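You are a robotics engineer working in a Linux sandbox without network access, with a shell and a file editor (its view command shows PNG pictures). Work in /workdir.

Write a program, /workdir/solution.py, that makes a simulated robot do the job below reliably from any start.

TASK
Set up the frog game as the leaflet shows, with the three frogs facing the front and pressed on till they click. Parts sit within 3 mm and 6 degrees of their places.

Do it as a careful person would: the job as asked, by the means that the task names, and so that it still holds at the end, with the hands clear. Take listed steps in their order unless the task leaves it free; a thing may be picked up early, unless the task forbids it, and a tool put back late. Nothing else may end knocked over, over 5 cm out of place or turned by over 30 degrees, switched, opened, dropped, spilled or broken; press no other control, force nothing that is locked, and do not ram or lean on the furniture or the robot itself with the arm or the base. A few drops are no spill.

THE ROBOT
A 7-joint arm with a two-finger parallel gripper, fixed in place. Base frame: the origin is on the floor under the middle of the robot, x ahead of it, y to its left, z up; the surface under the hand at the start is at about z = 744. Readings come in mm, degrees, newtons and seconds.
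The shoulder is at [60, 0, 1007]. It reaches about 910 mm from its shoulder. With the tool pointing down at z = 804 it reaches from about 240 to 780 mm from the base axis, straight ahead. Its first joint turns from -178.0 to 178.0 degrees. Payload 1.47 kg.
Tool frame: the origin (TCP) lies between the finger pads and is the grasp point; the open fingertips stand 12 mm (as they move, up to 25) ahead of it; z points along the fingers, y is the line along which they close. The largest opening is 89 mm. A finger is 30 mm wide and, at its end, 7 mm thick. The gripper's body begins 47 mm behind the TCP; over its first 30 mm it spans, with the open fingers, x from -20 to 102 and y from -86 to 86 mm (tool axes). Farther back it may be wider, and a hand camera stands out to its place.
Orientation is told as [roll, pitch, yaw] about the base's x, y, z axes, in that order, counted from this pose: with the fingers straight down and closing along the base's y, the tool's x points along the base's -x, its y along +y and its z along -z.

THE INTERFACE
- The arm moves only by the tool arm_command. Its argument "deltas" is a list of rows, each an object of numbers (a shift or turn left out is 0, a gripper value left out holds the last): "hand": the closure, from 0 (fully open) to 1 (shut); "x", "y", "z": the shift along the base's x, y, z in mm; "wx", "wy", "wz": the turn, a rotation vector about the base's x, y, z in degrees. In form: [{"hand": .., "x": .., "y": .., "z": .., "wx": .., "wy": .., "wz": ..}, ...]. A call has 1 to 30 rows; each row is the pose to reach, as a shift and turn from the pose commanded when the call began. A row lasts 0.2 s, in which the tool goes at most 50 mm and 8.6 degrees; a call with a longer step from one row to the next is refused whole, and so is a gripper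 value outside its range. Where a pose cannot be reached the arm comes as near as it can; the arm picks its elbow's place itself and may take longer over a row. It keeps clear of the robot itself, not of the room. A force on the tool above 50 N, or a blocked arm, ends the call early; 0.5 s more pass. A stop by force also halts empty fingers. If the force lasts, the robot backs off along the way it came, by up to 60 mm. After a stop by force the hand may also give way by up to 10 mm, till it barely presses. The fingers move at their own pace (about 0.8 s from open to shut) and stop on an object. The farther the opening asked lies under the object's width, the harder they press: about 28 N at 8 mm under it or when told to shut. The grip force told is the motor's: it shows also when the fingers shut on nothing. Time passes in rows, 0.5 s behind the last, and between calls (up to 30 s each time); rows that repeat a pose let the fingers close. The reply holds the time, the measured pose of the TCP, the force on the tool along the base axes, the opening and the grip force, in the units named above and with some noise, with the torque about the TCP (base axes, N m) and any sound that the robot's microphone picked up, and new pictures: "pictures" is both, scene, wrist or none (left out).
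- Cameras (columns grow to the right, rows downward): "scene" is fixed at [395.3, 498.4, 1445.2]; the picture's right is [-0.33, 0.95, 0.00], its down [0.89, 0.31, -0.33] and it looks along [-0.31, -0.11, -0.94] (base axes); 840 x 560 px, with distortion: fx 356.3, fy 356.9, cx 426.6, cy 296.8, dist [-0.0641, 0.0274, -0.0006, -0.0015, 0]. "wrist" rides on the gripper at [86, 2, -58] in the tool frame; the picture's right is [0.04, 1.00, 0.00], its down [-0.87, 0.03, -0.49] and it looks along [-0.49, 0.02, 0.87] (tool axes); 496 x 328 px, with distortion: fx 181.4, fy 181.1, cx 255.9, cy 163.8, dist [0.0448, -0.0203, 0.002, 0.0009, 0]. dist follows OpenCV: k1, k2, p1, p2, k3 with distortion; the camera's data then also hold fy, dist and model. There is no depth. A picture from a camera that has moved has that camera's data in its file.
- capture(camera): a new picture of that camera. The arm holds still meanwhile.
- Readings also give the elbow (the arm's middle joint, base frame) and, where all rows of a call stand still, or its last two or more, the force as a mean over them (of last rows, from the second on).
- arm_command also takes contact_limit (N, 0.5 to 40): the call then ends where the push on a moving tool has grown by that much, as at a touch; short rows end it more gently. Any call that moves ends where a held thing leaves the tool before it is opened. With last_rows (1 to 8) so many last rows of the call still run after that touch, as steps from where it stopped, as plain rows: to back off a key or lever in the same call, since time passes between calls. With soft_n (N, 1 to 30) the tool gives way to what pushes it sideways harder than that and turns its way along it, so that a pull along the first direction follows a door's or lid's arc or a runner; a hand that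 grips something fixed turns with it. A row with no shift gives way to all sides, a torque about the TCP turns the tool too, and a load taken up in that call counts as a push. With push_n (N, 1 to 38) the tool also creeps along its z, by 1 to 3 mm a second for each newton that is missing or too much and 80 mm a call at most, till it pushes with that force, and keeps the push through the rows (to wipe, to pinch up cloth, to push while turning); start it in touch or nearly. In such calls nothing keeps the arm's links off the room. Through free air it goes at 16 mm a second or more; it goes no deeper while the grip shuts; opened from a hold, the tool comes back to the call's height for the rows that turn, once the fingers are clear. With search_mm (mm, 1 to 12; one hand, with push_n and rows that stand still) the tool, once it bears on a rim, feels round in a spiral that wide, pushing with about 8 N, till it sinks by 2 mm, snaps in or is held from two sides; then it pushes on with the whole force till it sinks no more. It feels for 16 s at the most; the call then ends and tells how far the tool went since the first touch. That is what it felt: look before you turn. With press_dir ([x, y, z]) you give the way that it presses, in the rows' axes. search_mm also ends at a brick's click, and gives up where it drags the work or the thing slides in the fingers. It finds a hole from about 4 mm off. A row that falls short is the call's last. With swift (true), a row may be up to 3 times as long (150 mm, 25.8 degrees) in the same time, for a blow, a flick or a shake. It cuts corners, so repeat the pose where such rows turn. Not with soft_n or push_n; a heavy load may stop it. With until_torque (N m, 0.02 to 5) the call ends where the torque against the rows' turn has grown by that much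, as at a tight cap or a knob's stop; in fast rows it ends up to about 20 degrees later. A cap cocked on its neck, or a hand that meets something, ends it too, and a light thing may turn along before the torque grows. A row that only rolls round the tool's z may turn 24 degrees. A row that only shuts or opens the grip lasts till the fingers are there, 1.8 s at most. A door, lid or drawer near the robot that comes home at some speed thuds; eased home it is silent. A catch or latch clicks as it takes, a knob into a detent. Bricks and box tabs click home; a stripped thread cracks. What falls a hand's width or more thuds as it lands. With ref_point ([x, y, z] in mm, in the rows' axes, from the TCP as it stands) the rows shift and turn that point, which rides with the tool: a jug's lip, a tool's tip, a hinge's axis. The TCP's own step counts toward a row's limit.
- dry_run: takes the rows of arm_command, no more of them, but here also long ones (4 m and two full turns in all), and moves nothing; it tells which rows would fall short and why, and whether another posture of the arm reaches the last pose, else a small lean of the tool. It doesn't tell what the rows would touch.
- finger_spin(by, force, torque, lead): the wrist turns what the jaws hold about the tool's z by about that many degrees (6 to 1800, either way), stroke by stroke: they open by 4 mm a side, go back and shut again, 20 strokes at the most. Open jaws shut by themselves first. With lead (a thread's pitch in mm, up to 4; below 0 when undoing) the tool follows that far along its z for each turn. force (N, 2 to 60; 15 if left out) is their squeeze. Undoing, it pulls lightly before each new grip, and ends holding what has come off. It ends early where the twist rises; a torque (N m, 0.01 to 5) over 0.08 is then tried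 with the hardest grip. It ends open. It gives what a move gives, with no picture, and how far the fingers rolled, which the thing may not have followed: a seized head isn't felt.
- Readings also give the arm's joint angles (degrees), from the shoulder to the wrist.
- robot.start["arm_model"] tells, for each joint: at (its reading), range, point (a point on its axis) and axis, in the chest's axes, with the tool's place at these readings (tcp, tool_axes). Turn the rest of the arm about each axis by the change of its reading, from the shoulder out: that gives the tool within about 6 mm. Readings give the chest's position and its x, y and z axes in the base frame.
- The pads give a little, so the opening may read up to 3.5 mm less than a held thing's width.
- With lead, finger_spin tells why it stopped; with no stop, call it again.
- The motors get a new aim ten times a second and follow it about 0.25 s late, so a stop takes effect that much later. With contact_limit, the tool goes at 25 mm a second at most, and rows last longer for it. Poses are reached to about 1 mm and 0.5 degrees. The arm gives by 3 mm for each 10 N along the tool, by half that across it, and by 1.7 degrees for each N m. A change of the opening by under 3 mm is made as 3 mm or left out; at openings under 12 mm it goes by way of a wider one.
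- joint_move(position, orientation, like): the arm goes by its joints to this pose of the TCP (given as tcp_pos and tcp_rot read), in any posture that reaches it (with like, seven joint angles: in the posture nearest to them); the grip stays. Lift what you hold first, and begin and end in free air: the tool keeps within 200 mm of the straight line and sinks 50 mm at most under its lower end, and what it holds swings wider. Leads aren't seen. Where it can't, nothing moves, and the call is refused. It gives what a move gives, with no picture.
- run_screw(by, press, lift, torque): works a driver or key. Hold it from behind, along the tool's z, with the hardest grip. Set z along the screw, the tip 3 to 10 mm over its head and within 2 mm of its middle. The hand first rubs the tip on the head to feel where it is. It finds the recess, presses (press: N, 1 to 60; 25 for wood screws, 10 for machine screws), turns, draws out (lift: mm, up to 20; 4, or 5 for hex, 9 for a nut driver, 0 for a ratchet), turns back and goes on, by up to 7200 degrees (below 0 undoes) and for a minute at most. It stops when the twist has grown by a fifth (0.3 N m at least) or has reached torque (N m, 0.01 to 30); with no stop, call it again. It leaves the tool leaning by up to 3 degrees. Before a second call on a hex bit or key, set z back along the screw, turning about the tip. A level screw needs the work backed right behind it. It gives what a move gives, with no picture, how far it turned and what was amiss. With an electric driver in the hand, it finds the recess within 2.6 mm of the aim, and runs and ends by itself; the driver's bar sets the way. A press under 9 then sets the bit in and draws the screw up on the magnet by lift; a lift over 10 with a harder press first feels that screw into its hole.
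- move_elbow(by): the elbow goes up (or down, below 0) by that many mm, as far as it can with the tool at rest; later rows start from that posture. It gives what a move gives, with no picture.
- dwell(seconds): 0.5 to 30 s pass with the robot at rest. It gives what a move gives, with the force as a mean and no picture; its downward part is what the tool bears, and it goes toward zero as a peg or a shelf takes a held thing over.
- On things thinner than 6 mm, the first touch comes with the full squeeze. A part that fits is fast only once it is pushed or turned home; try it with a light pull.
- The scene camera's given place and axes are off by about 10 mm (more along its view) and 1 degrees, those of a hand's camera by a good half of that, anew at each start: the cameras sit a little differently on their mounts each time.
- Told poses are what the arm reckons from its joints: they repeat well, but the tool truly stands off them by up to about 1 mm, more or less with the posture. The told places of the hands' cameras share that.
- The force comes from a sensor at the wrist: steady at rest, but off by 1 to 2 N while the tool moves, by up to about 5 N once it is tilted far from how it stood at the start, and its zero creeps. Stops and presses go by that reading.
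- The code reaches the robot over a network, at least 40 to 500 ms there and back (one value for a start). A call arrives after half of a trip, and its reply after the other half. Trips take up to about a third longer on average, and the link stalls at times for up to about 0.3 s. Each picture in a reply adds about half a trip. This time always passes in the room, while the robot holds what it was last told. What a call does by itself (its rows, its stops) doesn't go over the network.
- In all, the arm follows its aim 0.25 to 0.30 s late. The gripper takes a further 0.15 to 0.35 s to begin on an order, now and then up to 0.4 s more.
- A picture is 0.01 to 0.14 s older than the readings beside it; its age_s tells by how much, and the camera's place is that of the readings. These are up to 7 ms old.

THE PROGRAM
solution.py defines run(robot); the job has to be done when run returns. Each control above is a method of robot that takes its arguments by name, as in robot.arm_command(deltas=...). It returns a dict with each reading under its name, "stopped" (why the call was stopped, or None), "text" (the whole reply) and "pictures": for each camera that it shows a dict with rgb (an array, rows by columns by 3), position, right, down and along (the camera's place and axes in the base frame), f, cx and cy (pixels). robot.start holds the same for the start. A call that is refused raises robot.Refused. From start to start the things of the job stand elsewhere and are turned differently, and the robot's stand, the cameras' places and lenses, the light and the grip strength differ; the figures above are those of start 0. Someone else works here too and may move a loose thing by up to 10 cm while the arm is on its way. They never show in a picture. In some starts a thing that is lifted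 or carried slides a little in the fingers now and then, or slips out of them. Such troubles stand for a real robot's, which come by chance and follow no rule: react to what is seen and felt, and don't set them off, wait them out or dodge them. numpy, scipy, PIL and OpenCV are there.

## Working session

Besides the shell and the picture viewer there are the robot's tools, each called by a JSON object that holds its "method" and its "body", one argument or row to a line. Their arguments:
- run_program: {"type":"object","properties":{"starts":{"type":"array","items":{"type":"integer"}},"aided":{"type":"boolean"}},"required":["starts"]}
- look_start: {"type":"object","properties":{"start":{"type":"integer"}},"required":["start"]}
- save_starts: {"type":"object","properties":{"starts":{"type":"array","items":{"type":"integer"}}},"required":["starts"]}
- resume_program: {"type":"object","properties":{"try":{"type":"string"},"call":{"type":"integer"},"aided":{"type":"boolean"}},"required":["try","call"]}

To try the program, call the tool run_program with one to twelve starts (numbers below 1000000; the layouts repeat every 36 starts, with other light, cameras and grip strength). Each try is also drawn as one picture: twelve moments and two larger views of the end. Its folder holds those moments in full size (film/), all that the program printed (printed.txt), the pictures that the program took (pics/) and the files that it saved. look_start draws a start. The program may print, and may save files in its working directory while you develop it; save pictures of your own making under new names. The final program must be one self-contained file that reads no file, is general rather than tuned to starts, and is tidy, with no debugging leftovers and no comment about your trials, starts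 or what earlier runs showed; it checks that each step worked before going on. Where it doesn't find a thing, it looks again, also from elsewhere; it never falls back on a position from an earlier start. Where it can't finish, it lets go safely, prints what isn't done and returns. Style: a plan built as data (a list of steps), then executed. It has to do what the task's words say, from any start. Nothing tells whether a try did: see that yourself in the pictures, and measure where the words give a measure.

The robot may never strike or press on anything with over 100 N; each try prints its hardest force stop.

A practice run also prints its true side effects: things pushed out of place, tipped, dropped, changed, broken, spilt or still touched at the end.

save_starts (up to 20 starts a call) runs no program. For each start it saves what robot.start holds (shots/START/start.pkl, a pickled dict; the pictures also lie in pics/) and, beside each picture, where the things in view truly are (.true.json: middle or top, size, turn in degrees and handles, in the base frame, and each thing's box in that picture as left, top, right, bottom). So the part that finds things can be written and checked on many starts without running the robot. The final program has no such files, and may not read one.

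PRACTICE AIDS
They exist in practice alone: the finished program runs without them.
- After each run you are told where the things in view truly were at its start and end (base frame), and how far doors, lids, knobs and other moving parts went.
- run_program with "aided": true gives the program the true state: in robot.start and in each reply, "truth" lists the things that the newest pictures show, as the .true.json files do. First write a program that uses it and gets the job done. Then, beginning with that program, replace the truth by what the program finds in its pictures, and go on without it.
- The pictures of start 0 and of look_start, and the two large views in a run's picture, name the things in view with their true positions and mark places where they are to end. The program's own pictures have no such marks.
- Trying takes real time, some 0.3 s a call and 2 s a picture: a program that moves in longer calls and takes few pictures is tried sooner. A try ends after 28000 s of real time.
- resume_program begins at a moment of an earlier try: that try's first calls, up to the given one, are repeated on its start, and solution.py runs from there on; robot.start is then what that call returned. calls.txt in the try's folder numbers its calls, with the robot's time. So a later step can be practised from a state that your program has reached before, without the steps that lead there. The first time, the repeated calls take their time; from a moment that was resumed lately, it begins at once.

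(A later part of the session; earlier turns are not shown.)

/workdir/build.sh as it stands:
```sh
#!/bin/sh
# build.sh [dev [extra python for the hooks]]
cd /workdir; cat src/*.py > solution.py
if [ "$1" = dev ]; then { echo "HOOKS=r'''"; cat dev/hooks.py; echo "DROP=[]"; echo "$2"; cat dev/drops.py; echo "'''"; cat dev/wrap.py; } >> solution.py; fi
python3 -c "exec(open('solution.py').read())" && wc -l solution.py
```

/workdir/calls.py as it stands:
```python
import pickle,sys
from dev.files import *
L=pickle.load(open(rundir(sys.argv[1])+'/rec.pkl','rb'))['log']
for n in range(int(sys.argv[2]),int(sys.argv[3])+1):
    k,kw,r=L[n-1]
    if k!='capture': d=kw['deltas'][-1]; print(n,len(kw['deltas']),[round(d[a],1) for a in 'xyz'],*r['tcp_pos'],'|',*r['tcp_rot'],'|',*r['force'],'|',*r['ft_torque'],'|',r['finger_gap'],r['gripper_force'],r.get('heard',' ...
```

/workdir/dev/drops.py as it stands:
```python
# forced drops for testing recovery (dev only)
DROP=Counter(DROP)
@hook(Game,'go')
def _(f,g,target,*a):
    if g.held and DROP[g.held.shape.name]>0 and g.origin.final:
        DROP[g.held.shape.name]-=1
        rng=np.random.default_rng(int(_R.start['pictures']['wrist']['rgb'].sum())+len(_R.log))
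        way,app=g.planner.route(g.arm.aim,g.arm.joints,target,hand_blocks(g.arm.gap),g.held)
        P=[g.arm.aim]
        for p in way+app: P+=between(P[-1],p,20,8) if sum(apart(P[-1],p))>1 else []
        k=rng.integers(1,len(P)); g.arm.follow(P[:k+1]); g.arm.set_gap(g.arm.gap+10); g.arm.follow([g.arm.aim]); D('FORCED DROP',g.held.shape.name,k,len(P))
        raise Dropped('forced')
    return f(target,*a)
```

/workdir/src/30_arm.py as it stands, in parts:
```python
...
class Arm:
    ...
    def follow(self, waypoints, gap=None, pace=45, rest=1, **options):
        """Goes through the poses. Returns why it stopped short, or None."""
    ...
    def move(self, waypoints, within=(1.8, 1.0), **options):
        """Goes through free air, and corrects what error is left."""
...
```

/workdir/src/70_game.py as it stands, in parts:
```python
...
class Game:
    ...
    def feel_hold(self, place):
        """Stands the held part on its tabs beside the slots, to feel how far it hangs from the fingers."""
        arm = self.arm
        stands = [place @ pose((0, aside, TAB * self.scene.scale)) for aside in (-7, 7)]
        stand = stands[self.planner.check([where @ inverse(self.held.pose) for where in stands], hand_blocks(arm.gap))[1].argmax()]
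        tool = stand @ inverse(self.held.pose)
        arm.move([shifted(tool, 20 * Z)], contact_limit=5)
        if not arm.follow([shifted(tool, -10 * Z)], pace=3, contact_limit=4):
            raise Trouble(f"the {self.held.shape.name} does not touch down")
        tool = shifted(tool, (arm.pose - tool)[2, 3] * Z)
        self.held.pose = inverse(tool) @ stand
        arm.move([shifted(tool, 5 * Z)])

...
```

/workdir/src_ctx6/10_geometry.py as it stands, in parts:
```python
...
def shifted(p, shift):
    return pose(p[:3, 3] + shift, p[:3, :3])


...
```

```bash
cd /workdir && cat src/60_planner.py
```

```text
# ---------------------------------------------------------------- ways, viewpoints and grips

HEADROOM = 68  # the hand travels at least this high, over any loose part
STRETCH = 700  # the wrist easily gets this far from the shoulder


@dataclass(eq=False)
class Grip:
    pose: np.ndarray          # of the tool, in the part's frame
    width: float
    gap: float                # the opening with which the fingers come and go
    cost: float
    scoop: np.ndarray = None  # where the tool starts if it has to tip the part up first

    def on(self, place):
        """Where the open hand goes for a part in that place."""
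        return place @ (self.pose if self.scoop is None or place[2, 2] > 0.9 else self.scoop)


def grips(shape, floors, makeshift=False):
    """The best grip from each direction that keeps the fingertips over some floors, given as (up, height of the origin).

    Makeshift grips may also be slanted, shallow or off to one side.
    """
    found, bulk = [], np.vstack([shape.points] + [box(*shape.blocks[0])] * bool(shape.holder))
    for face, angle in itertools.product(shape.faces, range(-180, 180, 15)):
        axis, width, middle = face.axis, face.width, np.vstack(face.patches).mean(0)
        across = turn(axis, angle) @ unit(np.cross(np.eye(3)[np.abs(axis).argmin()], axis))
        along = np.cross(across, axis)
        if any(along @ up > -0.3 or abs(axis @ up) > 0.3 + makeshift for up, _ in floors):
            continue
        tips = middle + patch((-16, 16, 17), (-16, 30, 47), 0)[:, :2] @ [across, along]

        def beside(points, half_width, behind, ahead):
            offsets = points - tips[:, None]
            return (np.abs(offsets @ across) < half_width) & (offsets @ along > behind) & (offsets @ along < ahead)

        cover = np.prod([beside(points, 13.5, -35, -0.5).mean(1) for points in face.patches], axis=0) ** (1 / len(face.patches))
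        cover -= 0.003 * np.abs((tips - middle) @ across) + 0.001 * np.abs((tips - middle) @ along - 12)
        cover[beside(bulk[np.abs((bulk - middle) @ axis) > width / 2 + 0.8], 18, -100, 2).any(1)] = 0
        cover[beside(bulk, 30, -200, -62).any(1)] = 0
        for up, height in floors:
            corner = max(12.5 * abs(across @ up), 15.5 * abs(across @ up) + 3 * along @ up) + (width / 2 + 12) * abs(axis @ up)
            cover[tips @ up + height - corner < 2.5] = 0
        leanings = (0 * along, across, -across, -along)[:1 + 3 * makeshift] * int(cover.max() > 0.25)
        for i in {np.where(cover > 0.25, cover + 0.04 * tips @ leaning, -np.inf).argmax() for leaning in leanings}:
            tool = pose(tips[i] - along * fingertip(width - 2), np.transpose([across, axis, along]))
            found += [Grip(tool @ pose(rot=rot), width, width + spare, face.cost + 2 * (1 - cover[i]) + 6 / spare) for rot in EITHER_WAY for spare in (14, 7)]
    return found


def brims(shape):
    """Frames on a flat part's top edge, with z pointing out and y to either side."""
    x, z, slope = shape.brim
    return [pose((x, 0, z), turn(Y, -slope) @ rot) for rot in EITHER_WAY]


def scoops(shape):
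    """Grips for a flat part whose top edge stands over a ledge: one finger goes under it at a slant and tips it up."""
    width, gap, depth, slant = shape.faces[0].width, 36, 15, 33
    tools = [pose((fingertip(gap) - depth) * Z, DOWN @ rot) for rot in EITHER_WAY]
    under = pose(-width / 2 * Y, turn(X, -slant)) @ pose((gap / 2 - 2.5) * Y)
    return [Grip(brim @ tool, width, gap, 3, brim @ under @ tool) for brim in brims(shape) for tool in tools]


@dataclass
class Transfer:
    """One pick and place."""
    source: np.ndarray
    grip: Grip
    destination: np.ndarray
    final: bool
    cost: float

    def __lt__(self, other):
        return self.cost < other.cost


class Planner:
    def __init__(self, start):
        self.kinematics = Kinematics(start)
        self.floor = ROUGH_TABLE + 90
        self.scene = None
        self.tried = []  # the points from and to which parts have been slid

    def room(self, tools, joints, blocks, apart_from=(), held=None):
        """For each tool pose, how far the hand, the forearm and a held part stay from the things and from the floor."""
        pivots = self.kinematics.forward(joints)[1]
        forearm = pivots[:, 5:6] + (pivots[:, 3:4] - pivots[:, 5:6]) * np.array([[0], [0.25], [0.5]])
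        parts = [solids(tools, blocks), (forearm, np.broadcast_to(np.eye(3), forearm.shape + (3,)), np.full(forearm.shape, 55.0))]
        parts += [solids(pose(-sag * Z) @ tools @ held.pose, held.shape.blocks) for sag in (0, 12)] if held else []
        moving = tuple(np.concatenate(column, axis=1) for column in zip(*parts))
        lowest = (moving[0][..., 2] - (np.abs(moving[1][..., 2, :]) * moving[2]).sum(-1)).min(1)
        return clearance(moving, self.scene.obstacles(*apart_from)) if self.scene else np.full(len(tools), 30), lowest - self.floor

    def check(self, tools, blocks, held=None):
        """Joint angles, clearance and height for each tool pose; the clearance is far below zero where it is out of reach."""
        tools = np.array(tools)
        joints, reached = self.kinematics.solve(tools)
        room, height = self.room(tools, joints, blocks, held=held)
        return joints, np.where(reached, room, -99), height

    def exits(self, tool, posture, rise, blocks, held):
        """Ways from a pose, up to a corner and straight on into free air, as (length, corner, last pose, its joint angles)."""
        inward, corner = unit((self.kinematics.shoulder - tool[:3, 3]) * (1, 1, 0)), shifted(tool, rise * Z)
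        needed = np.clip(self.check([tool], blocks, held)[1][0] - 0.5, -20, 8) - rise / 20
        ways = [between(tool, corner, 25, 90) + between(corner, shifted(corner, up * Z + back), 25, 90)
                for up in (0, 40, 90, 150, 220) for back in (0 * Z, 25 * inward, 90 * inward, -70 * inward, -60 * tool[:3, 2])]
        results = (np.split(column, np.cumsum([len(way) for way in ways])) for column in self.check(np.concatenate(ways), blocks, held))
        return [(apart(tool, way[-1])[0], corner, way[-1], joints[-1]) for way, joints, room, height in zip(ways, *results)
                if room.min() > needed and room[-1] > 18 and height[-1] > HEADROOM + 2 and np.abs(joints - posture)[:, 6].max() < 180]

    def route(self, start, joints_now, end, blocks, held):
        """The waypoints of a clear way out into free air and across by the joints, and those of the approach to the end."""
        (joints_then,), (reached,) = self.kinematics.solve([end])
        outs, ins = [(-1, start, start, joints_now)], []
        for rise in (0, 30, 60) * int(reached):
            outs += self.exits(start, joints_now, rise, blocks, held)
            ins += self.exits(end, joints_then, rise, blocks, held)
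            for (_, *out, a), (_, corner, last, b) in sorted(itertools.product(outs, ins), key=lambda pair: pair[0][0] + pair[1][0]):
                joints = np.linspace(a, b, int(np.abs((b - a) / (1.5, 1.5, 3, 2, 5, 4, 7)).max()) + 2)
                tools = self.kinematics.forward(joints)[0]
                room, height = self.room(tools, joints, blocks, held=held)
                if room.min() > 16 and height.min() > HEADROOM:
                    return [*out, out[-1], *tools[2:-2:2], last], [corner, end]
        raise NoWay("there is no clear way")

    def camera_pose(self, eye, azimuth, roll, tilt):
        """The tool pose that puts the hand camera at a point; without roll the camera is on the far side of the hand."""
        rot = turn(Z, azimuth + 180 + roll) @ turn(Y, tilt) @ DOWN
        return pose(eye - rot @ CAMERA, rot)

    def vantage(self, thing, joints_now, earlier, blocks):
        """A nearby tool pose with a clear view of a thing, from another side than the earlier views."""
        point, radius = thing.centre, thing.shape.radius
        azimuth, tools, distances = heading(point - self.kinematics.shoulder), [], []
        for roll, tilt, farther in itertools.product(range(-150, 151, 30), (-15, 5, 25, 45, 60), (0, 60, 130)):
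            tool = self.camera_pose(point, azimuth, roll, tilt)
            tools.append(shifted(tool, tool[:3, :3] @ GAZE * -(150 + 0.6 * radius + farther)))
            distances.append(farther)
        joints, room, height = self.check(tools, blocks)
        costs = np.abs(joints - joints_now).max(1) / 120 + np.array(distances) / 80 + awkwardness(joints)
        costs[(room < 22) | (height < HEADROOM + 3)] = np.inf
        spread = disc(*point[:2], 0.8 * radius, point[2], 8)
        for i in np.flatnonzero(np.isfinite(costs)):
            eye = apply(tools[i], CAMERA)
            costs[i] += 4 * hidden(eye, spread, self.scene.obstacles(thing)).mean()
            costs[i] -= 4 * min([np.linalg.norm(unit(eye - point) - unit(view.eye - point)) for view in earlier] + [0.75])
        if np.isinf(costs.min()):
            raise NoWay("there is no place to look from")
        return tools[costs.argmin()]

    def costs(self, thing, places, choices):
        """What each grip costs with the thing in each place: infinite where the hand can't come, go and lift."""
        out = np.full((len(places), len(choices)), np.inf)
        for column, grip in enumerate(choices):
            tools = np.array([grip.on(place) for place in places])
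            blocks = hand_blocks(grip.gap, grip.width - 2 if grip.scoop is None else grip.gap)
            ways = np.array([[shifted(tool, shift) for shift in (0, -22 * tool[:3, 2], -45 * tool[:3, 2], 20 * Z, 45 * Z)] for tool in tools])
            joints, reached = self.kinematics.solve(ways.reshape(-1, 4, 4))
            fine = reached.reshape(-1, 5).all(1)
            if fine.any():
                joints = joints.reshape(-1, 5, 7)[fine]
                room, height = (column.reshape(-1, 5).min(1) for column in self.room(
                    ways[fine].reshape(-1, 4, 4), joints.reshape(-1, 7), blocks, [thing]))
                lean = np.degrees(np.arccos(np.clip(-tools[fine, 2, 2], -1, 1)))
                cost = (lean / 50) ** 2 + 0.5 * (lean > 5) + 2 / np.maximum(room, 0.5) + awkwardness(joints[:, 0])
                out[fine, column] = np.where((room > 1) & (height > 1), cost, np.inf)
        return out

    def free_spots(self, thing, count):
        """Places on the table with room around them, in easy reach and not far from the thing."""
        scene = self.scene
        points = scene.grid[::5, ::5][scene.inset[::5, ::5] > 45 + thing.shape.radius]
        reach = np.linalg.norm((points - self.kinematics.shoulder)[:, :2], axis=1)
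        probes = solids(np.array([pose(point) for point in points]), np.array([[(0, 0, 0), (0, 0, 10.0)]]))
        worth = clearance(probes, scene.obstacles(thing), 80 + thing.shape.radius)
        worth = np.where(worth > thing.shape.radius + 20, worth, -np.inf)
        worth -= np.maximum(np.abs(reach - 520) - 110, 0) + 0.08 * np.linalg.norm(points - thing.centre, axis=1)
        while count and np.isfinite(worth.max()):
            spot, count = points[worth.argmax()], count - 1
            worth[np.linalg.norm(points - spot, axis=1) < 110] = -np.inf
            yield spot

    def ledges(self, thing):
        """Free poses in which a flat part lies on a holder or the base, with its top edge standing over the side."""
        shape = thing.shape
        brim = max(brims(shape), key=lambda frame: (thing.pose @ frame)[2, 1])
        for platform, yaw, aside in itertools.product(self.scene.platforms, np.arange(0, 360, 22.5), range(-125, 126, 25)):
            x, y, top = platform.shape.blocks[0, 1]
            surface = patch((-x, x, 60), (-y, y, 60), 0) @ turn(Z, yaw)
            rim = surface[np.abs(surface[:, 0] - aside) < 16, 1].min(initial=999) - 13 - shape.radius / 20
            edge = platform.pose @ pose(rot=turn(Z, yaw)) @ pose((aside, rim, top + shape.faces[0].width / 2), turn(X, 90))
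            place = edge @ inverse(brim)
            bearing = np.vstack([apply(place, shape.centre) + disc(0, 0, 4 + shape.radius / 16), apply(edge, rect(0, 0, 66, 0, -62))])
            if platform.is_under(bearing).all() and clearance(solids(place[None], shape.blocks), self.scene.obstacles(thing, platform))[0] > 8:
                yield place

    def stops(self, thing):
        """Poses in which a part can be set down for a new grip."""
        shape, up = thing.shape, thing.pose[2, :3]
        if not shape.holder:
            stances = [rest for rest in shape.resting() if rest[2, :3] @ (Z + up) > 0.93 + up[2]]
            return [pose(spot, turn(Z, yaw)) @ stance for spot in self.free_spots(thing, 3) for stance in stances for yaw in range(0, 360, 30)]
        berths = [slot for i, slot in enumerate(self.scene.slots_for(shape)) if i in shape.berths and self.scene.vacant(slot)]
        return [slot @ pose(rot=rot) for slot in berths for rot in EITHER_WAY] + (list(self.ledges(thing)) if up[2] < 0.9 else [])

    def cheapest(self, thing, goals, choices, stops):
        """The first move of the cheapest way to one of the goals with these grips and stops."""
        if not choices:
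            return Transfer(None, None, None, False, np.inf)
        sources = thing.shape.alike(thing.pose)
        first, taking = np.split(self.costs(thing, sources + goals + stops, choices), [len(sources)])
        giving = np.where(np.outer([place[2, 2] < 0.9 for place in goals + stops], [grip.scoop is not None for grip in choices]), np.inf, taking)
        giving[:len(goals)] += [10 * (1 + grip.pose[2, 2]) + 100 * abs(grip.pose[2, 1]) for grip in choices]
        handling = np.array([grip.cost for grip in choices]) + 1
        to_go = np.r_[np.zeros(len(goals)), np.full(len(stops), np.inf)]
        for _ in range(3):
            by_grip = handling + (giving + to_go[:, None]).min(0)
            to_go[len(goals):] = (taking + by_grip).min(1)[len(goals):]
        source, grip = np.unravel_index((first + by_grip).argmin(), first.shape)
        end = (giving[:, grip] + to_go).argmin()
        return Transfer(sources[source], choices[grip], (goals + stops)[end], end < len(goals), first[source, grip] + by_grip[grip])

    def floor_of(self, thing):
        """Which way is up for a part, and how high its origin is over what it lies on."""
        lowest = apply(thing.pose, thing.shape.points)[:, 2].min()
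        return thing.pose[2, :3], thing.pose[2, 3] - np.clip(lowest + 2, self.scene.table, self.scene.ground(thing.centre))

    def transfer(self, thing, goal, may_regrip=True):
        """The next move of a part: straight to the goal, else by way of a new grip, else with makeshift grips."""
        shape = thing.shape
        lying, upright = self.floor_of(thing), (Z, 0 if shape.holder else shape.raised)
        for regrip, makeshift, good_enough in ((False, False, 6), (True, False, np.inf), (True, True, np.inf))[:1 + 2 * may_regrip]:
            choices = grips(shape, [lying, upright], makeshift)
            if regrip and thing.pose[2, 2] < 0.98:
                choices += grips(shape, [lying], makeshift) + grips(shape, [upright]) + (scoops(shape) if shape.holder and thing.pose[2, 2] < 0.9 else [])
            best = self.cheapest(thing, shape.alike(goal), choices, self.stops(thing) if regrip else [])
            if best.cost < good_enough:
                break
        return best

    def aside(self, thing):
        """The move that sets a small part down on a free spot, lying as it does now."""
        up, height = self.floor_of(thing)
        goals = [pose(spot + height * Z, turn(Z, yaw) @ thing.pose[:3, :3]) for spot in self.free_spots(thing, 2) for yaw in range(0, 360, 45)]
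        return self.cheapest(thing, goals, grips(thing.shape, [(up, height)], True), [])

    def haul(self, holder):
        """A small shift and turn of a holder that brings all its parts within reach, if one is needed and there is room for it."""
        load = self.scene.with_load(holder)
        moves = np.array([np.r_[length * turn(Z, way)[:, 0], yaw * Z] for length in (0, 20, 38) for way in range(0, 360, 20)
                          for yaw in (0, -7, 7, -14, 14, -21, 21)])
        changes = np.array([[nudged(holder.pose, share * move) for move in moves] for share in (0.5, 1)]) @ inverse(holder.pose)
        wrists = np.array([apply(part.pose, patch((-65, 65, 5), 0, 0)) for part in load])
        stretch = np.array([np.linalg.norm((apply(change, wrists) - self.kinematics.shoulder)[..., :2], axis=-1).min(1).max() for change in changes[1]])
        room = np.min([clearance(solids(stack @ part.pose, part.shape.blocks), self.scene.obstacles(*load)) for part in load for stack in changes], axis=0)
        costs = np.maximum(stretch, STRETCH - 15) + np.linalg.norm(moves * (1, 1, 1, 2, 2, 2), axis=1) / 5
        best = np.where(room >= min(room[0], 8), costs, np.inf).argmin()
        return changes[1, best] if stretch[0] > STRETCH and best else None

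    def slides(self, thing):
        """Level shifts that take a part to where it is easier to grip, the best first; one that stands on edge should go sideways."""
        scene, shape, (up, height) = self.scene, thing.shape, self.floor_of(thing)
        (centres, axes, halves), floor = scene.obstacles(thing), thing.pose[2, 3] - height
        higher = centres[:, 2] + (np.abs(axes[:, 2]) * halves).sum(1) > floor + 4
        shifts, costs = [], []
        for yaw, length in itertools.product(range(0, 360, 15), (15, 40, 80, 130)[:4 if shape.holder else 3]):
            shift = length * turn(Z, yaw)[:, 0]
            places, end = np.array([thing.pose] + between(thing.pose, shifted(thing.pose, shift), 6, 90)), thing.centre + shift
            room = clearance(solids(places, shape.blocks), (centres[higher], axes[higher], halves[higher]), 40.0)
            around = end + disc(0, 0, 10 + min(0.7 * shape.radius, 40))
            if room.min() > min(room[0], 2) - 3 and scene.on_map(scene.inset, around[None]).min() > 15 and scene.ground(around).min() > floor - 4:
                strain = max(abs(np.linalg.norm((end - self.kinematics.shoulder)[:2]) - 520) - 110, 0)
                stale = any(np.linalg.norm(end - point) < 12 + length / 4 for point in self.tried)
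                costs.append(strain / 3 + length / 10 + 100 * stale - room[-1] - bool(shape.holder) * min(abs(shift @ thing.pose[:3, 1]), 60))
                shifts.append(shift)
        if shifts:
            gripping = self.costs(thing, [shifted(thing.pose, shift) for shift in shifts], grips(shape, [(up, height)]))
            costs -= 30 * np.log1p(np.isfinite(gripping).sum(1))
        return [shifts[i] for i in np.argsort(costs)]

    def stroke(self, thing):
        """A pose in which the shut fingertips lie on a part, and a shift by which they can draw it into the open."""
        spot, points = apply(thing.pose, thing.shape.faces[0].patches[0].mean(0)), apply(thing.pose, thing.shape.points)
        spot[2] = points[np.linalg.norm((points - spot)[:, :2], axis=1) < 24, 2].max(initial=spot[2] + 5)
        rots = [turn(Z, side) @ turn(Y, lean) @ turn(Z, roll) @ DOWN
                for lean, sides in ((0, [0]), (20, range(0, 360, 60)), (40, range(0, 360, 45))) for side in sides for roll in range(0, 360, 45)]
        touches = [Grip(pose(rot=rot) @ pose(-fingertip(0) * Z), 2, 0, 0) for rot in rots]
        for shift in self.slides(thing)[:10]:
            costs = self.costs(thing, [pose(spot + share * shift) for share in (0, 0.5, 1)], touches).sum(0)
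            if np.isfinite(costs.min()):
                self.tried += [thing.centre, thing.centre + shift]
                return touches[costs.argmin()].on(pose(spot)), shift
        raise Trouble(f"the fingers can't get at the {thing.shape.name}")


def awkwardness(joints):
    """A cost for an elbow near the camera mast, a stretched arm, a straight wrist and joints near their ends."""
    return (np.maximum((joints[:, [0, 3, 5]] - (88, 45, 30)) / (12, -25, -20), 0) ** 2).sum(1) + ((joints[:, [4, 6]] / 158) ** 8).sum(1)
```

```bash
cd /workdir && python3 calls.py 024/179 224 230 | cut -c1-230; python3 calls.py 026/180 217 223 | cut -c1-230; grep -n -A6 "^\[22[0-6]\]" runs/024_start179/dev.txt | head -20 | cut -c1-200; grep -n -A3 "^\[21[5-9]\]" runs/026_start180/dev.txt | head -14 | cut -c1-200
```

```text
224 30 [-330.6, 254.0, 116.8] 388.3 369.0 929.1 | 0.1 0.3 -82.2 | 0.2 0.4 -0.3 | -0.04 0.02 0.01 | 27.1 28.3 
225 8 [-112.1, 1.8, -1.1] 276.2 370.7 928.0 | -0.1 0.3 -45.0 | 0.5 0.3 -0.1 | -0.02 0.05 -0.01 | 27.1 27.8 
226 3 [0.0, 0.0, -40.0] 275.6 370.9 888.1 | 0.1 0.2 -45.0 | -0.1 0.4 -0.4 | -0.05 -0.01 0.01 | 27.1 27.7 
228 2 [0.0, 0.0, -25.0] 275.6 370.6 866.6 | 0.1 0.2 -45.0 | 0.5 0.0 -0.4 | -0.06 0.01 0.02 | 27.1 27.8 
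229 30 [357.3, -130.7, 24.9] 633.1 240.0 892.5 | -0.2 0.1 -166.9 | 0.1 0.3 -0.5 | -0.04 0.01 0.01 | 27.1 28.1 
230 9 [86.0, -125.0, -36.7] 719.0 114.8 855.4 | -0.1 0.0 151.1 | 0.1 0.2 -0.8 | -0.03 0.01 0.01 | 27.1 28.1 
217 30 [-132.9, 277.5, 93.3] 316.9 398.7 912.0 | 0.1 -0.1 -102.6 | -0.4 0.3 -0.1 | -0.04 -0.08 -0.02 | 27.2 27.7 
218 12 [-115.3, 78.4, 22.2] 200.9 476.5 934.3 | 0.2 -0.2 -46.8 | -0.4 0.4 -0.2 | -0.06 -0.06 -0.01 | 27.2 27.8 
219 3 [0.0, 0.0, -40.0] 201.4 476.3 894.1 | 0.2 -0.2 -46.8 | -0.5 0.3 -0.3 | -0.05 -0.09 -0.01 | 27.2 28.2 
221 2 [0.0, 0.0, -25.0] 201.8 476.7 872.9 | 0.2 -0.2 -46.8 | -0.5 0.5 0.5 | -0.1 -0.12 -0.01 | 27.2 27.9 
222 30 [221.1, -236.4, 3.9] 422.9 239.5 876.2 | -0.1 -0.1 176.0 | -0.5 0.5 -0.5 | -0.09 -0.08 -0.02 | 27.2 27.9 
223 12 [26.7, -119.5, -15.2] 449.5 120.2 861.4 | 0.0 0.1 119.7 | -0.4 0.6 -0.2 | -0.08 -0.06 -0.01 | 27.2 28.4 
89:[220]   refit/pick paddle wheel [-0.3 -0.4  0.   0.   0.   0.2] 0.78 <err [-0.4  0.7] top-0.7 y-0.7 t0/0>
90:[223]   held gap 27.1
91-[227]   fit/check_hold 1 [ 0.3 -0.  -0.2 -0.   0.7 -0. ] 0.57 <err [ 0.6 -0. ] top-0.3 y0.0 t0/0> 
92-[227]   fit/track_base 1 [ 0.1 -0.7 -0.  -0.   0.  -0.1] 0.99  <err [-0.3  1. ] top-35.3 y-0.2 t0/0>
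93-[228]     5 row 2: touch    F [0.5, 0.0, -0.4]
94-[228] TROUBLE the hand was held up (stopped in row 2: the force on the tool changed by as much as was asked)
95-[232]   fit/check_hold 1 [ 0.   0.  -0.4 -0.   0.6 -0. ] 0.64 <err [-1.2  0.1] top0.2 y0.2 t0/1> 
96-[233]     3.5 row 15: touch    F [-0.3, 0.4, 0.3]
90:[216]   held gap 27.2
91-[220]   fit/check_hold 1 [ 1.5  0.4  0.2 -0.  -0.3 -0. ] 0.66 <err [0.5 0.3] top-0.3 y0.2 t0/0> 
92-[220]   fit/track_base 1 [ 0.   0.5 -0.  -0.  -0.  -0.1] 0.99  <err [ 1.4 -0.1] top-34.7 y0.1 t0/0>
93-[221]     5 row 2: touch    F [-0.5, 0.5, 0.5]
```

```bash
cd /workdir && cat src/40_vision.py
```

```text
# ---------------------------------------------------------------- pictures

CELL = 4  # the step of maps of the ground


def sample(image, pixels):
    pixels = np.float32(pixels)
    return cv2.remap(image, pixels[..., 0], pixels[..., 1], cv2.INTER_LINEAR, borderMode=cv2.BORDER_REPLICATE)


def grown(mask, by):
    return cv2.dilate(np.uint8(mask), np.ones((2 * by + 1,) * 2))


class Palette:
    """Tells colours apart by their hue: red and blue against green, as logarithms, which is the same in light and shade."""

    def __init__(self, white, table, wood):
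        self.white = white
        table, wood = (np.median(self.hue(pixels), axis=0) for pixels in (table, wood))
        ranges = {"table": (0.85 * table, 1.5 * table), "wood": (0.85 * wood, 1.3 * wood), "pale": ((-0.07, 0.15), (0.1, -0.18)),
                  "gold": ((0.03, -0.4), (0, -2.5), (0.6, -2.5)), "red": ((0.65, -0.05), (2.5, 1), (2.5, -2.5), (0.7, -0.35)),
                  "green": (table - (0.17, 0.3), (-2.5, -1.1), (-2, -2.5)), "blue": ((-0.15, 0.4), (-2.5, 2.5), (-0.5, 2.5)),
                  "maple": ((0.07, -0.1), (0.03, -0.2), (0.05, -0.33), (0.3, -0.3), (0.3, -0.12))}
        charts = {colour: cv2.fillPoly(np.ones((500, 500), np.uint8), [np.int32(self.place(np.array(hues)))], 0) for colour, hues in ranges.items()}
        self.distances = {colour: cv2.distanceTransform(chart, cv2.DIST_L2, 5) for colour, chart in charts.items()}

    def hue(self, rgb):
        logs = np.log((rgb + 8) / (self.white + 8))
        return logs[..., ::2] - logs[..., 1:2]

    @staticmethod
    def place(hues):
        return 250 + 100 * hues

    def rate(self, rgb, colour, rivals):
        """How much more like the colour than like its rivals each pixel is, from -1 to 1; dark ones tell nothing."""
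        smooth = cv2.GaussianBlur(rgb, (0, 0), 0.6)
        lead = np.min([self.distances[rival] for rival in rivals if rival != colour], axis=0) - self.distances[colour]
        rating = sample(np.clip(lead / 8, -1, 1), self.place(self.hue(smooth)))
        if colour == "pale":
            rating = np.minimum(rating, np.maximum(smooth[..., 1] / 30 - 2.5, 0))
        return rating * np.clip(smooth.max(-1) / 20 - 1, 0, 1)


class View:
    """A picture of the hand camera, and where it was taken from."""

    def __init__(self, picture, tool, gap, mount=np.eye(4)):
        self.picture, self.tool = picture, tool
        self.rgb = np.float32(picture["rgb"])
        axes = np.transpose([picture["right"], picture["down"], picture["along"]])
        self.told = pose(picture["position"], Rotation.from_matrix(axes).as_matrix())
        self.camera = self.told @ mount
        self.hand = solids(tool, hand_blocks(gap)[:11])
        self.evidence = {}

    @property
    def eye(self):
        return self.camera[:3, 3]

    def project(self, points, camera=None):
        local = apply(inverse(self.camera if camera is None else camera), points)
        x, y = (local[..., i] / np.maximum(local[..., 2], 0.01) for i in (0, 1))
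        lens, (k1, k2, p1, p2, _) = self.picture, self.picture["dist"]
        square = x * x + y * y
        near, square = square < 5, np.minimum(square, 3)
        gain = 1 + k1 * square + k2 * square ** 2 + 2 * (p1 * y + p2 * x) * near
        return np.stack([lens["f"] * (x * gain + p2 * square) + lens["cx"], lens["fy"] * (y * gain + p1 * square) + lens["cy"]], -1)

    def rays(self):
        """The directions in which every other pixel of every other row looks."""
        lens = self.picture
        pixels = np.stack(np.meshgrid(*(np.arange(0.5, size, 2) for size in self.rgb.shape[1::-1])), -1)
        matrix = np.array([[lens["f"], 0, lens["cx"]], [0, lens["fy"], lens["cy"]], [0, 0, 1]])
        flat = cv2.undistortPoints(pixels.reshape(-1, 1, 2), matrix, np.array(lens["dist"], float)).reshape(pixels.shape)
        rays = flat @ self.camera[:3, :2].T + self.camera[:3, 2]
        return rays / np.linalg.norm(rays, axis=-1, keepdims=True)

    def enlarged(self, mask):
        return cv2.resize(np.uint8(mask), self.rgb.shape[1::-1], interpolation=cv2.INTER_NEAREST)

    def shows(self, points, obstacles=None):
        """Which of the points are in the picture and not behind the hand or an obstacle."""
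        pixels = self.project(points)
        seen = ((pixels > 3) & (pixels < np.array(self.rgb.shape[1::-1]) - 4)).all(-1)
        seen[seen] = ~hidden(self.eye, points[seen], self.hand if obstacles is None else joined([self.hand, obstacles]))
        return seen


def outline(view, thing, obstacles=None, step=2.0):
    """Visible points on a thing's outline, in its own frame, with their outward normals in the picture."""
    shape, corners = thing.shape, view.project(apply(thing.pose, thing.shape.points)).clip(-3000, 3000)
    firsts = np.cumsum([0] + [len(piece) for piece in shape.pieces])
    hulls = [a + cv2.convexHull(np.float32(corners[a:b]), returnPoints=False)[:, 0] for a, b in zip(firsts, firsts[1:])]
    tails, heads = np.concatenate(hulls), np.concatenate([np.roll(hull, -1) for hull in hulls])
    owner = np.repeat(range(len(hulls)), [len(hull) for hull in hulls])
    sides = shape.points[heads] - shape.points[tails]
    spacing = step * np.linalg.norm(thing.centre - view.eye) / view.picture["f"]
    run = np.r_[0, np.cumsum(np.linalg.norm(sides, axis=1))]
    side, share = np.divmod(np.interp(np.arange(0, run[-1], spacing), run, range(len(run))), 1)
    side = side.astype(int)
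    points = shape.points[tails[side]] + sides[side] * share[:, None]
    pixels = view.project(apply(thing.pose, points))
    normals = (view.project(apply(thing.pose, points + 1e-3 * sides[side])) - pixels)[:, ::-1] * (1, -1)
    normals /= np.linalg.norm(normals, axis=1, keepdims=True) + 1e-12
    keep = view.shows(apply(thing.pose, points), obstacles)
    if shape.name != "base":
        out = (corners[heads] - corners[tails])[:, ::-1] * (1, -1)
        out /= np.linalg.norm(out, axis=1, keepdims=True) + 1e-12
        for offset, margin in ((0, -0.1), (1.5, 0.3)):
            beyond = (pixels + offset * normals) @ out.T - (corners[tails] * out).sum(1)
            beyond[owner[side][:, None] == owner] = 1
            keep &= np.maximum.reduceat(beyond, np.searchsorted(owner, range(len(hulls))), axis=1).min(1) > margin
    return points[keep], normals[keep]


def profiles(image, pixels, normals, along):
    lines = pixels[:, None] + normals[:, None] * along[:, None]
    return sum(sample(image, lines + normals[:, None, ::-1] * (k, -k)) for k in (-1, 0, 1)) / 3


def edges(rgb, pixels, normals, reach):
    """How far out along each normal the sharpest change of colour lies, and whether there is one."""
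    along = np.arange(-reach - 1.5, reach + 1.51, 0.5)
    line = profiles(rgb, pixels, normals, along)
    change = np.linalg.norm(line[:, :-4] + line[:, 1:-3] - line[:, 3:-1] - line[:, 4:], axis=2) / 2
    a, b, c, along = change[:, :-2], change[:, 1:-1], change[:, 2:], along[3:-3]
    best = (np.where((b >= a) & (b > c), b, 0) * np.exp(-0.5 * (along / reach) ** 2)).argmax(1)
    a, b, c = (column[np.arange(len(best)), best] for column in (a, b, c))
    return along[best] + 0.25 * np.clip((a - c) / np.minimum(a - 2 * b + c, -1e-9), -1, 1), (b >= a) & (b > c) & (b > 12)


def borders(evidence, pixels, normals, reach):
    """How far out along each normal a colour ends, and whether anything is known there."""
    along = np.arange(-reach, reach + 0.1, 0.5)
    line = profiles(evidence, pixels, normals, along)
    return along[(np.cumsum(line, axis=1) - 0.2 * np.abs(along)).argmax(1)] + 0.25, np.abs(line).mean(1) > 0.4


@dataclass
class Match:
    """Points of an outline, and the edges in a picture that they belong on."""
    view: View
    points: np.ndarray
    pixels: np.ndarray
    normals: np.ndarray
    tried: int

    def misses(self, where, camera=None):
        return ((self.view.project(apply(where, self.points), camera) - self.pixels) * self.normals).sum(1)


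def match(view, thing, reach, obstacles=None, evidence=None):
    points, normals = outline(view, thing, obstacles, max(1.5, reach / 3))
    pixels = view.project(apply(thing.pose, points))
    if not len(points):
        return Match(view, points, pixels, normals, 0)
    offsets, found = edges(view.rgb, pixels, normals, reach) if evidence is None else borders(evidence, pixels, normals, reach)
    return Match(view, points[found], (pixels + normals * offsets[:, None])[found], normals[found], len(points))


def silhouette(view, thing):
    mask = np.zeros(view.rgb.shape[:2], np.uint8)
    corners = np.int32(16 * view.project(apply(thing.pose, thing.shape.points)).clip(-1500, 1500))
    for piece in np.split(corners, np.cumsum([len(p) for p in thing.shape.pieces])[:-1]):
        cv2.fillConvexPoly(mask, cv2.convexHull(piece), 1, shift=4)
    return mask


def unexplained(view, colour, things):
    """The evidence for a colour, leaving out the known things that have it."""
    masks = [silhouette(view, thing) for thing in things if thing.shape.colour == colour]
    return view.evidence[colour] * (1 - grown(np.any(masks, axis=0), 2)) if masks else view.evidence[colour]


# How firmly a fit holds on to a guess: along x, y and z, and about them.
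FREE = np.diag([0.05] * 6)
RESTING = np.diag([0.1, 0.1, 4, 3, 3, 0.1])
UPRIGHT = np.diag([0.05, 0.05, 30, 50, 50, 0.05])
KNOWN = np.diag([2, 2, 10, 10, 10, 3])
SPINNING = np.diag([2, 2, 10, 0.1, 10, 3])
GRIPPED = np.diag([2, 6, 2, 20, 2, 20])


def in_axes_of(frame, stiffness):
    return stiffness @ np.kron(np.eye(2), frame[:3, :3].T)


class Sighting:
    """What the best few pictures show of one thing near a place, less what other things hide or account for."""

    def __init__(self, shape, place, views, others, most=4):
        self.obstacles = joined([other.solids for other in others])
        ball = ellipsoid(place, np.array([0.7, 0.7, 0.15]) * shape.radius, corners=30)
        worth = np.array([view.shows(ball, self.obstacles).mean() ** 2 / np.linalg.norm(view.eye - place) for view in views])
        bearings = np.array([unit(view.eye - place) for view in views])
        self.evidence = {}
        while len(self.evidence) < most and worth.max() > 0:
            view = views[worth.argmax()]
            worth *= np.linalg.norm(bearings - bearings[worth.argmax()], axis=1).clip(0, 0.6)
            rays, distance = view.rays(), np.linalg.norm(place - view.eye)
            points = view.eye + rays * np.minimum(distance, (place - view.eye)[2] / np.minimum(rays[..., 2:], -1e-6))
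            covered = np.linalg.norm(view.eye + rays * distance - place, axis=-1) < 2 * shape.radius
            covered[covered] = hidden(view.eye, points[covered], joined([view.hand, self.obstacles]))
            self.evidence[view] = unexplained(view, shape.colour, others) * (1 - grown(view.enlarged(covered), 1))

    def support(self, thing):
        """How much of its colour the thing's silhouettes hold, and how well they set it off from the surroundings."""
        sums = np.array([0, 1e-6, 0, 1e-6, 0])
        for view, evidence in self.evidence.items():
            mask, pixel = silhouette(view, thing), np.linalg.norm(view.eye - thing.centre) / view.picture["f"]
            inside, around = evidence[mask > 0], evidence[grown(mask, 4) > grown(mask, 1)]
            sums += np.array([inside.sum(), np.abs(inside).sum(), around.clip(0).sum(), np.abs(around).sum(), inside.size]) * pixel ** 2
        return sums[0], sums[0] / max(sums[1], 0.4 * sums[4]) - sums[2] / sums[3]

    def fit(self, thing, rough=True, stiffness=RESTING, leeway=3):
        """Moves the thing onto its outlines. Also returns the share of them that lies on edges."""
        if not self.evidence:
            return thing, 0
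        size = max(thing.shape.radius * view.picture["f"] / np.linalg.norm(view.eye - thing.centre) for view in self.evidence)
        passes = [(round(np.clip(share * size, 3, 40)), True) for share in (0.35, 0.25, 0.15, 0.08)] * rough
        middle, state = pose(thing.centre, thing.pose[:3, :3]), np.zeros(6)

        def moved(v):
            return nudged(middle, state + v) @ pose(-thing.shape.centre)

        for reach, by_colour in passes + [(reach, False) for reach in (*range(leeway, 1, -1), 2)]:
            matches = [match(view, Thing(thing.shape, moved(0)), reach, self.obstacles, evidence if by_colour else None)
                       for view, evidence in self.evidence.items()]
            step, left = least_squares(lambda v: np.concatenate([m.misses(moved(v)) for m in matches]), 6, reach / 1.3,
                                       lambda v: np.r_[stiffness @ (state + v) * (reach if by_colour else 1), v / 3], 4)
            state = state + step
        return Thing(thing.shape, moved(0)), (np.abs(left) < 0.8 + size / 150).sum() / max(20, sum(m.tried for m in matches))

    def identify(self, guesses, benefit=0, **options):
        """Fits the most promising guesses. Returns the best one with its rating, for which colour counts at least as `benefit`."""
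        guesses = sorted(guesses, key=lambda guess: -self.support(guess)[0])
        fits = []
        while guesses and len(fits) < 8:
            fits.append(self.fit(guesses[0], **options))
            guesses = [guess for guess in guesses if apart(guess.pose, guesses[0].pose)[1] > 20]
        areas, fills = np.array([self.support(thing) for thing, _ in fits]).clip(0).T
        agreements = np.array([agreement for _, agreement in fits])
        best = (areas * agreements).argmax()
        return fits[best][0], max(fills[best], benefit) * agreements[best]


def ground_grid(middle, reach):
    cells = np.arange(-reach, reach, CELL)
    return middle + np.stack(np.meshgrid(cells, cells, [0]), -1)[:, :, 0]


def best_placement(grid, maps, patterns, yaws):
    """Where on a ground grid some patterns of polygons stand out best, each in its own map: the likeness and the pose."""
    half = int(np.linalg.norm(np.vstack(patterns[0]), axis=1).max() / CELL) + 8
    maps = np.pad(np.float32(np.dstack(maps)), ((half, half), (half, half), (0, 0)))
    placements = []
    for yaw in yaws:
        layers = np.zeros((len(patterns), 2 * half + 1, 2 * half + 1), np.float32)
        for layer, polygons in zip(layers, patterns):
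            cv2.fillPoly(layer, [np.int32(16 * (half + p @ turn(Z, -yaw)[:, :2] / CELL)) for p in polygons], 1, shift=4)
        template = np.dstack([cv2.GaussianBlur(layer, (0, 0), 1) - cv2.GaussianBlur(layer, (0, 0), 5) for layer in layers])
        _, likeness, _, at = cv2.minMaxLoc(cv2.matchTemplate(maps, template, cv2.TM_CCORR) / (template ** 2).sum())
        placements.append((likeness, pose(grid[at[1], at[0]], turn(Z, yaw))))
    return max(placements, key=lambda pair: pair[0])


def find_base(view, height):
    """The pose in which the base's warm top and dark holes match a picture best."""
    grid = ground_grid(view.eye + view.camera[:3, 2] * (height - view.eye[2]) / view.camera[2, 2], 420)
    logs, seen = np.log(sample(cv2.GaussianBlur(view.rgb, (0, 0), 0.7), view.project(grid)) + 10), view.shows(grid)
    warm = np.clip((logs[..., 0] - logs[..., 1]) * 4, -1, 1)
    dark = np.minimum(cv2.morphologyEx(logs[..., 0], cv2.MORPH_BLACKHAT, np.ones((11, 11))), 1) * (cv2.blur(warm, (11, 11)) > 0)
    return best_placement(grid, [warm * seen, 15 * dark * seen], [[0.95 * BASE.pieces[0]], [0.95 * hole for hole in HOLES]], range(0, 360, 5))[1]


def calibrate(views, base, scale, mount):
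    """Fits the base's pose and scale and the camera's mount to the pictures; also tells how well they agree."""
    state = np.r_[base[:3, 3], heading(base[:3, 0]), 100 * scale, mount[:3, 3], rotvec(mount[:3, :3])]

    def misses(v):
        where = pose(state[:3] + v[:3], turn(Z, state[3] + v[3]) * (1 + v[4] / state[4]))
        return np.concatenate([m.misses(where, m.view.told @ twist(state[5:] + v[5:])) for m in matches])

    for reach in (14, 12, 9, 7, 5, 3, 2, 2):
        thing = Thing(BASE.scaled(state[4] / 100), pose(state[:3], turn(Z, state[3])))
        for view in views:
            view.camera = view.told @ twist(state[5:])
        matches = [match(view, thing, reach) for view in views]
        step, left = least_squares(misses, 11, reach / 1.5, lambda v: np.r_[
            v / 10, (state[4] + v[4] - 96) / 2, (state[5:] + v[5:]) * (0.3, 0.3, 0.3, 2, 2, 2)], 5)
        state = state + step
    agreement = (np.abs(left) < 0.7).sum() / max(1, sum(m.tried for m in matches))
    return pose(state[:3], turn(Z, state[3])), state[4] / 100, twist(state[5:]), agreement
```

```bash
cd /workdir && cp -r src src_ctx7 && python3 - <<'E'
from dev.ed import sub
sub('src/70_game.py',("arm.move([shifted(tool, 20 * Z)], contact_limit=5)\n        if not arm.follow([shifted(tool, -10","arm.move([shifted(tool, 30 * Z)], contact_limit=5)\n        if not arm.follow([shifted(tool, -10"))
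E
cat dev/t_haul.py | head -40; nproc; time python3 -m dev.t_haul 0 7 11 23 31 2>&1 | cut -c1-220 | tail -30
```

```text
from dev.layout import *
from multiprocessing import Pool
def one(n):
    sc,P=layout(n,10); H=[h for h in sc.holders if 'board' in h.shape.name][0]; A=[h for h in sc.holders if 'arch' in h.shape.name][0]
    s='%d %s'%(n,[(t.shape.name[:4],round(np.hypot(t.pose[0,3]-60,t.pose[1,3]))) for t in sc.with_load(H)][1:]); t0=time.time()
    c=P.haul(H); B=sc.loose(sc.shapes[BACK_BOARD])[0]
    if c is not None:
        G=grips(replace(B.shape,faces=B.shape.faces[:1]),[(Z,0)]); C=P.costs(B,[B.pose,c@B.pose],G).sum(0)
        s+=' HAUL %s %.0f grip %.1f (%.1fs)'%((c@H.pose-H.pose)[:2,3].round(),heading(c[:,0]),C.min(),time.time()-t0); sc.carry(H,c@H.pose)
    for st in PLAN[10:]:
        t=min(sc.loose(sc.shapes[st.shape]),key=lambda t:P.transfer(t,sc.goal(st),False).cost); s+=' |'+chain(P,t); t.pose=sc.goal(st); sc.placed[st]=t
    sc,P=layout(n,4); A=[h for h in sc.holders if 'arch' in h.shape.name][0]
    return s+(' ARCH HAUL' if P.haul(A) is not None else '')
with Pool(4) as p:
    for s in p.imap(one,[int(a) for a in sys.argv[1:]] or sorted(SC)): print(s,flush=True)
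2
0 [('back', 652), ('side', 749), ('side', 700)] HAUL [-10. -17.] 14 grip 0.3 (1.3s) | 2y(0>0) (1s) | 3y(0>0) (3s) | 5y(15>15) (3s)
7 [('back', 714), ('side', 800), ('side', 756)] HAUL [-19. -33.] 21 grip 1.3 (1.0s) | 2y(0>0) (1s) | 4y(0>0) (3s) | 4y(15>15) (3s)
11 [('back', 735), ('side', 808), ('side', 770)] HAUL [  7. -37.] 21 grip 1.3 (1.0s) | 3y(15>15) (1s) | 5y(15>15) (3s) | 5y(15>15) (3s)
23 [('back', 703), ('side', 785), ('side', 743)] HAUL [  7. -37.] 14 grip 0.2 (1.2s) | 2y(0>0) (1s) | 3y(0>0) (3s) | 4y(15>15) (4s)
31 [('back', 686), ('side', 774), ('side', 729)] HAUL [  3. -20.] 21 grip 0.7 (0.5s) | 2y(0>0) (0s) | 4y(0>0) (1s) | 6y(15>15) (1s)
real	0m27.866s
user	0m33.029s
sys	0m0.376s
```

```bash
cd /workdir && ./build.sh dev "MAXT=12; MAXCALLS=1400"
```

```text
1915 solution.py
```

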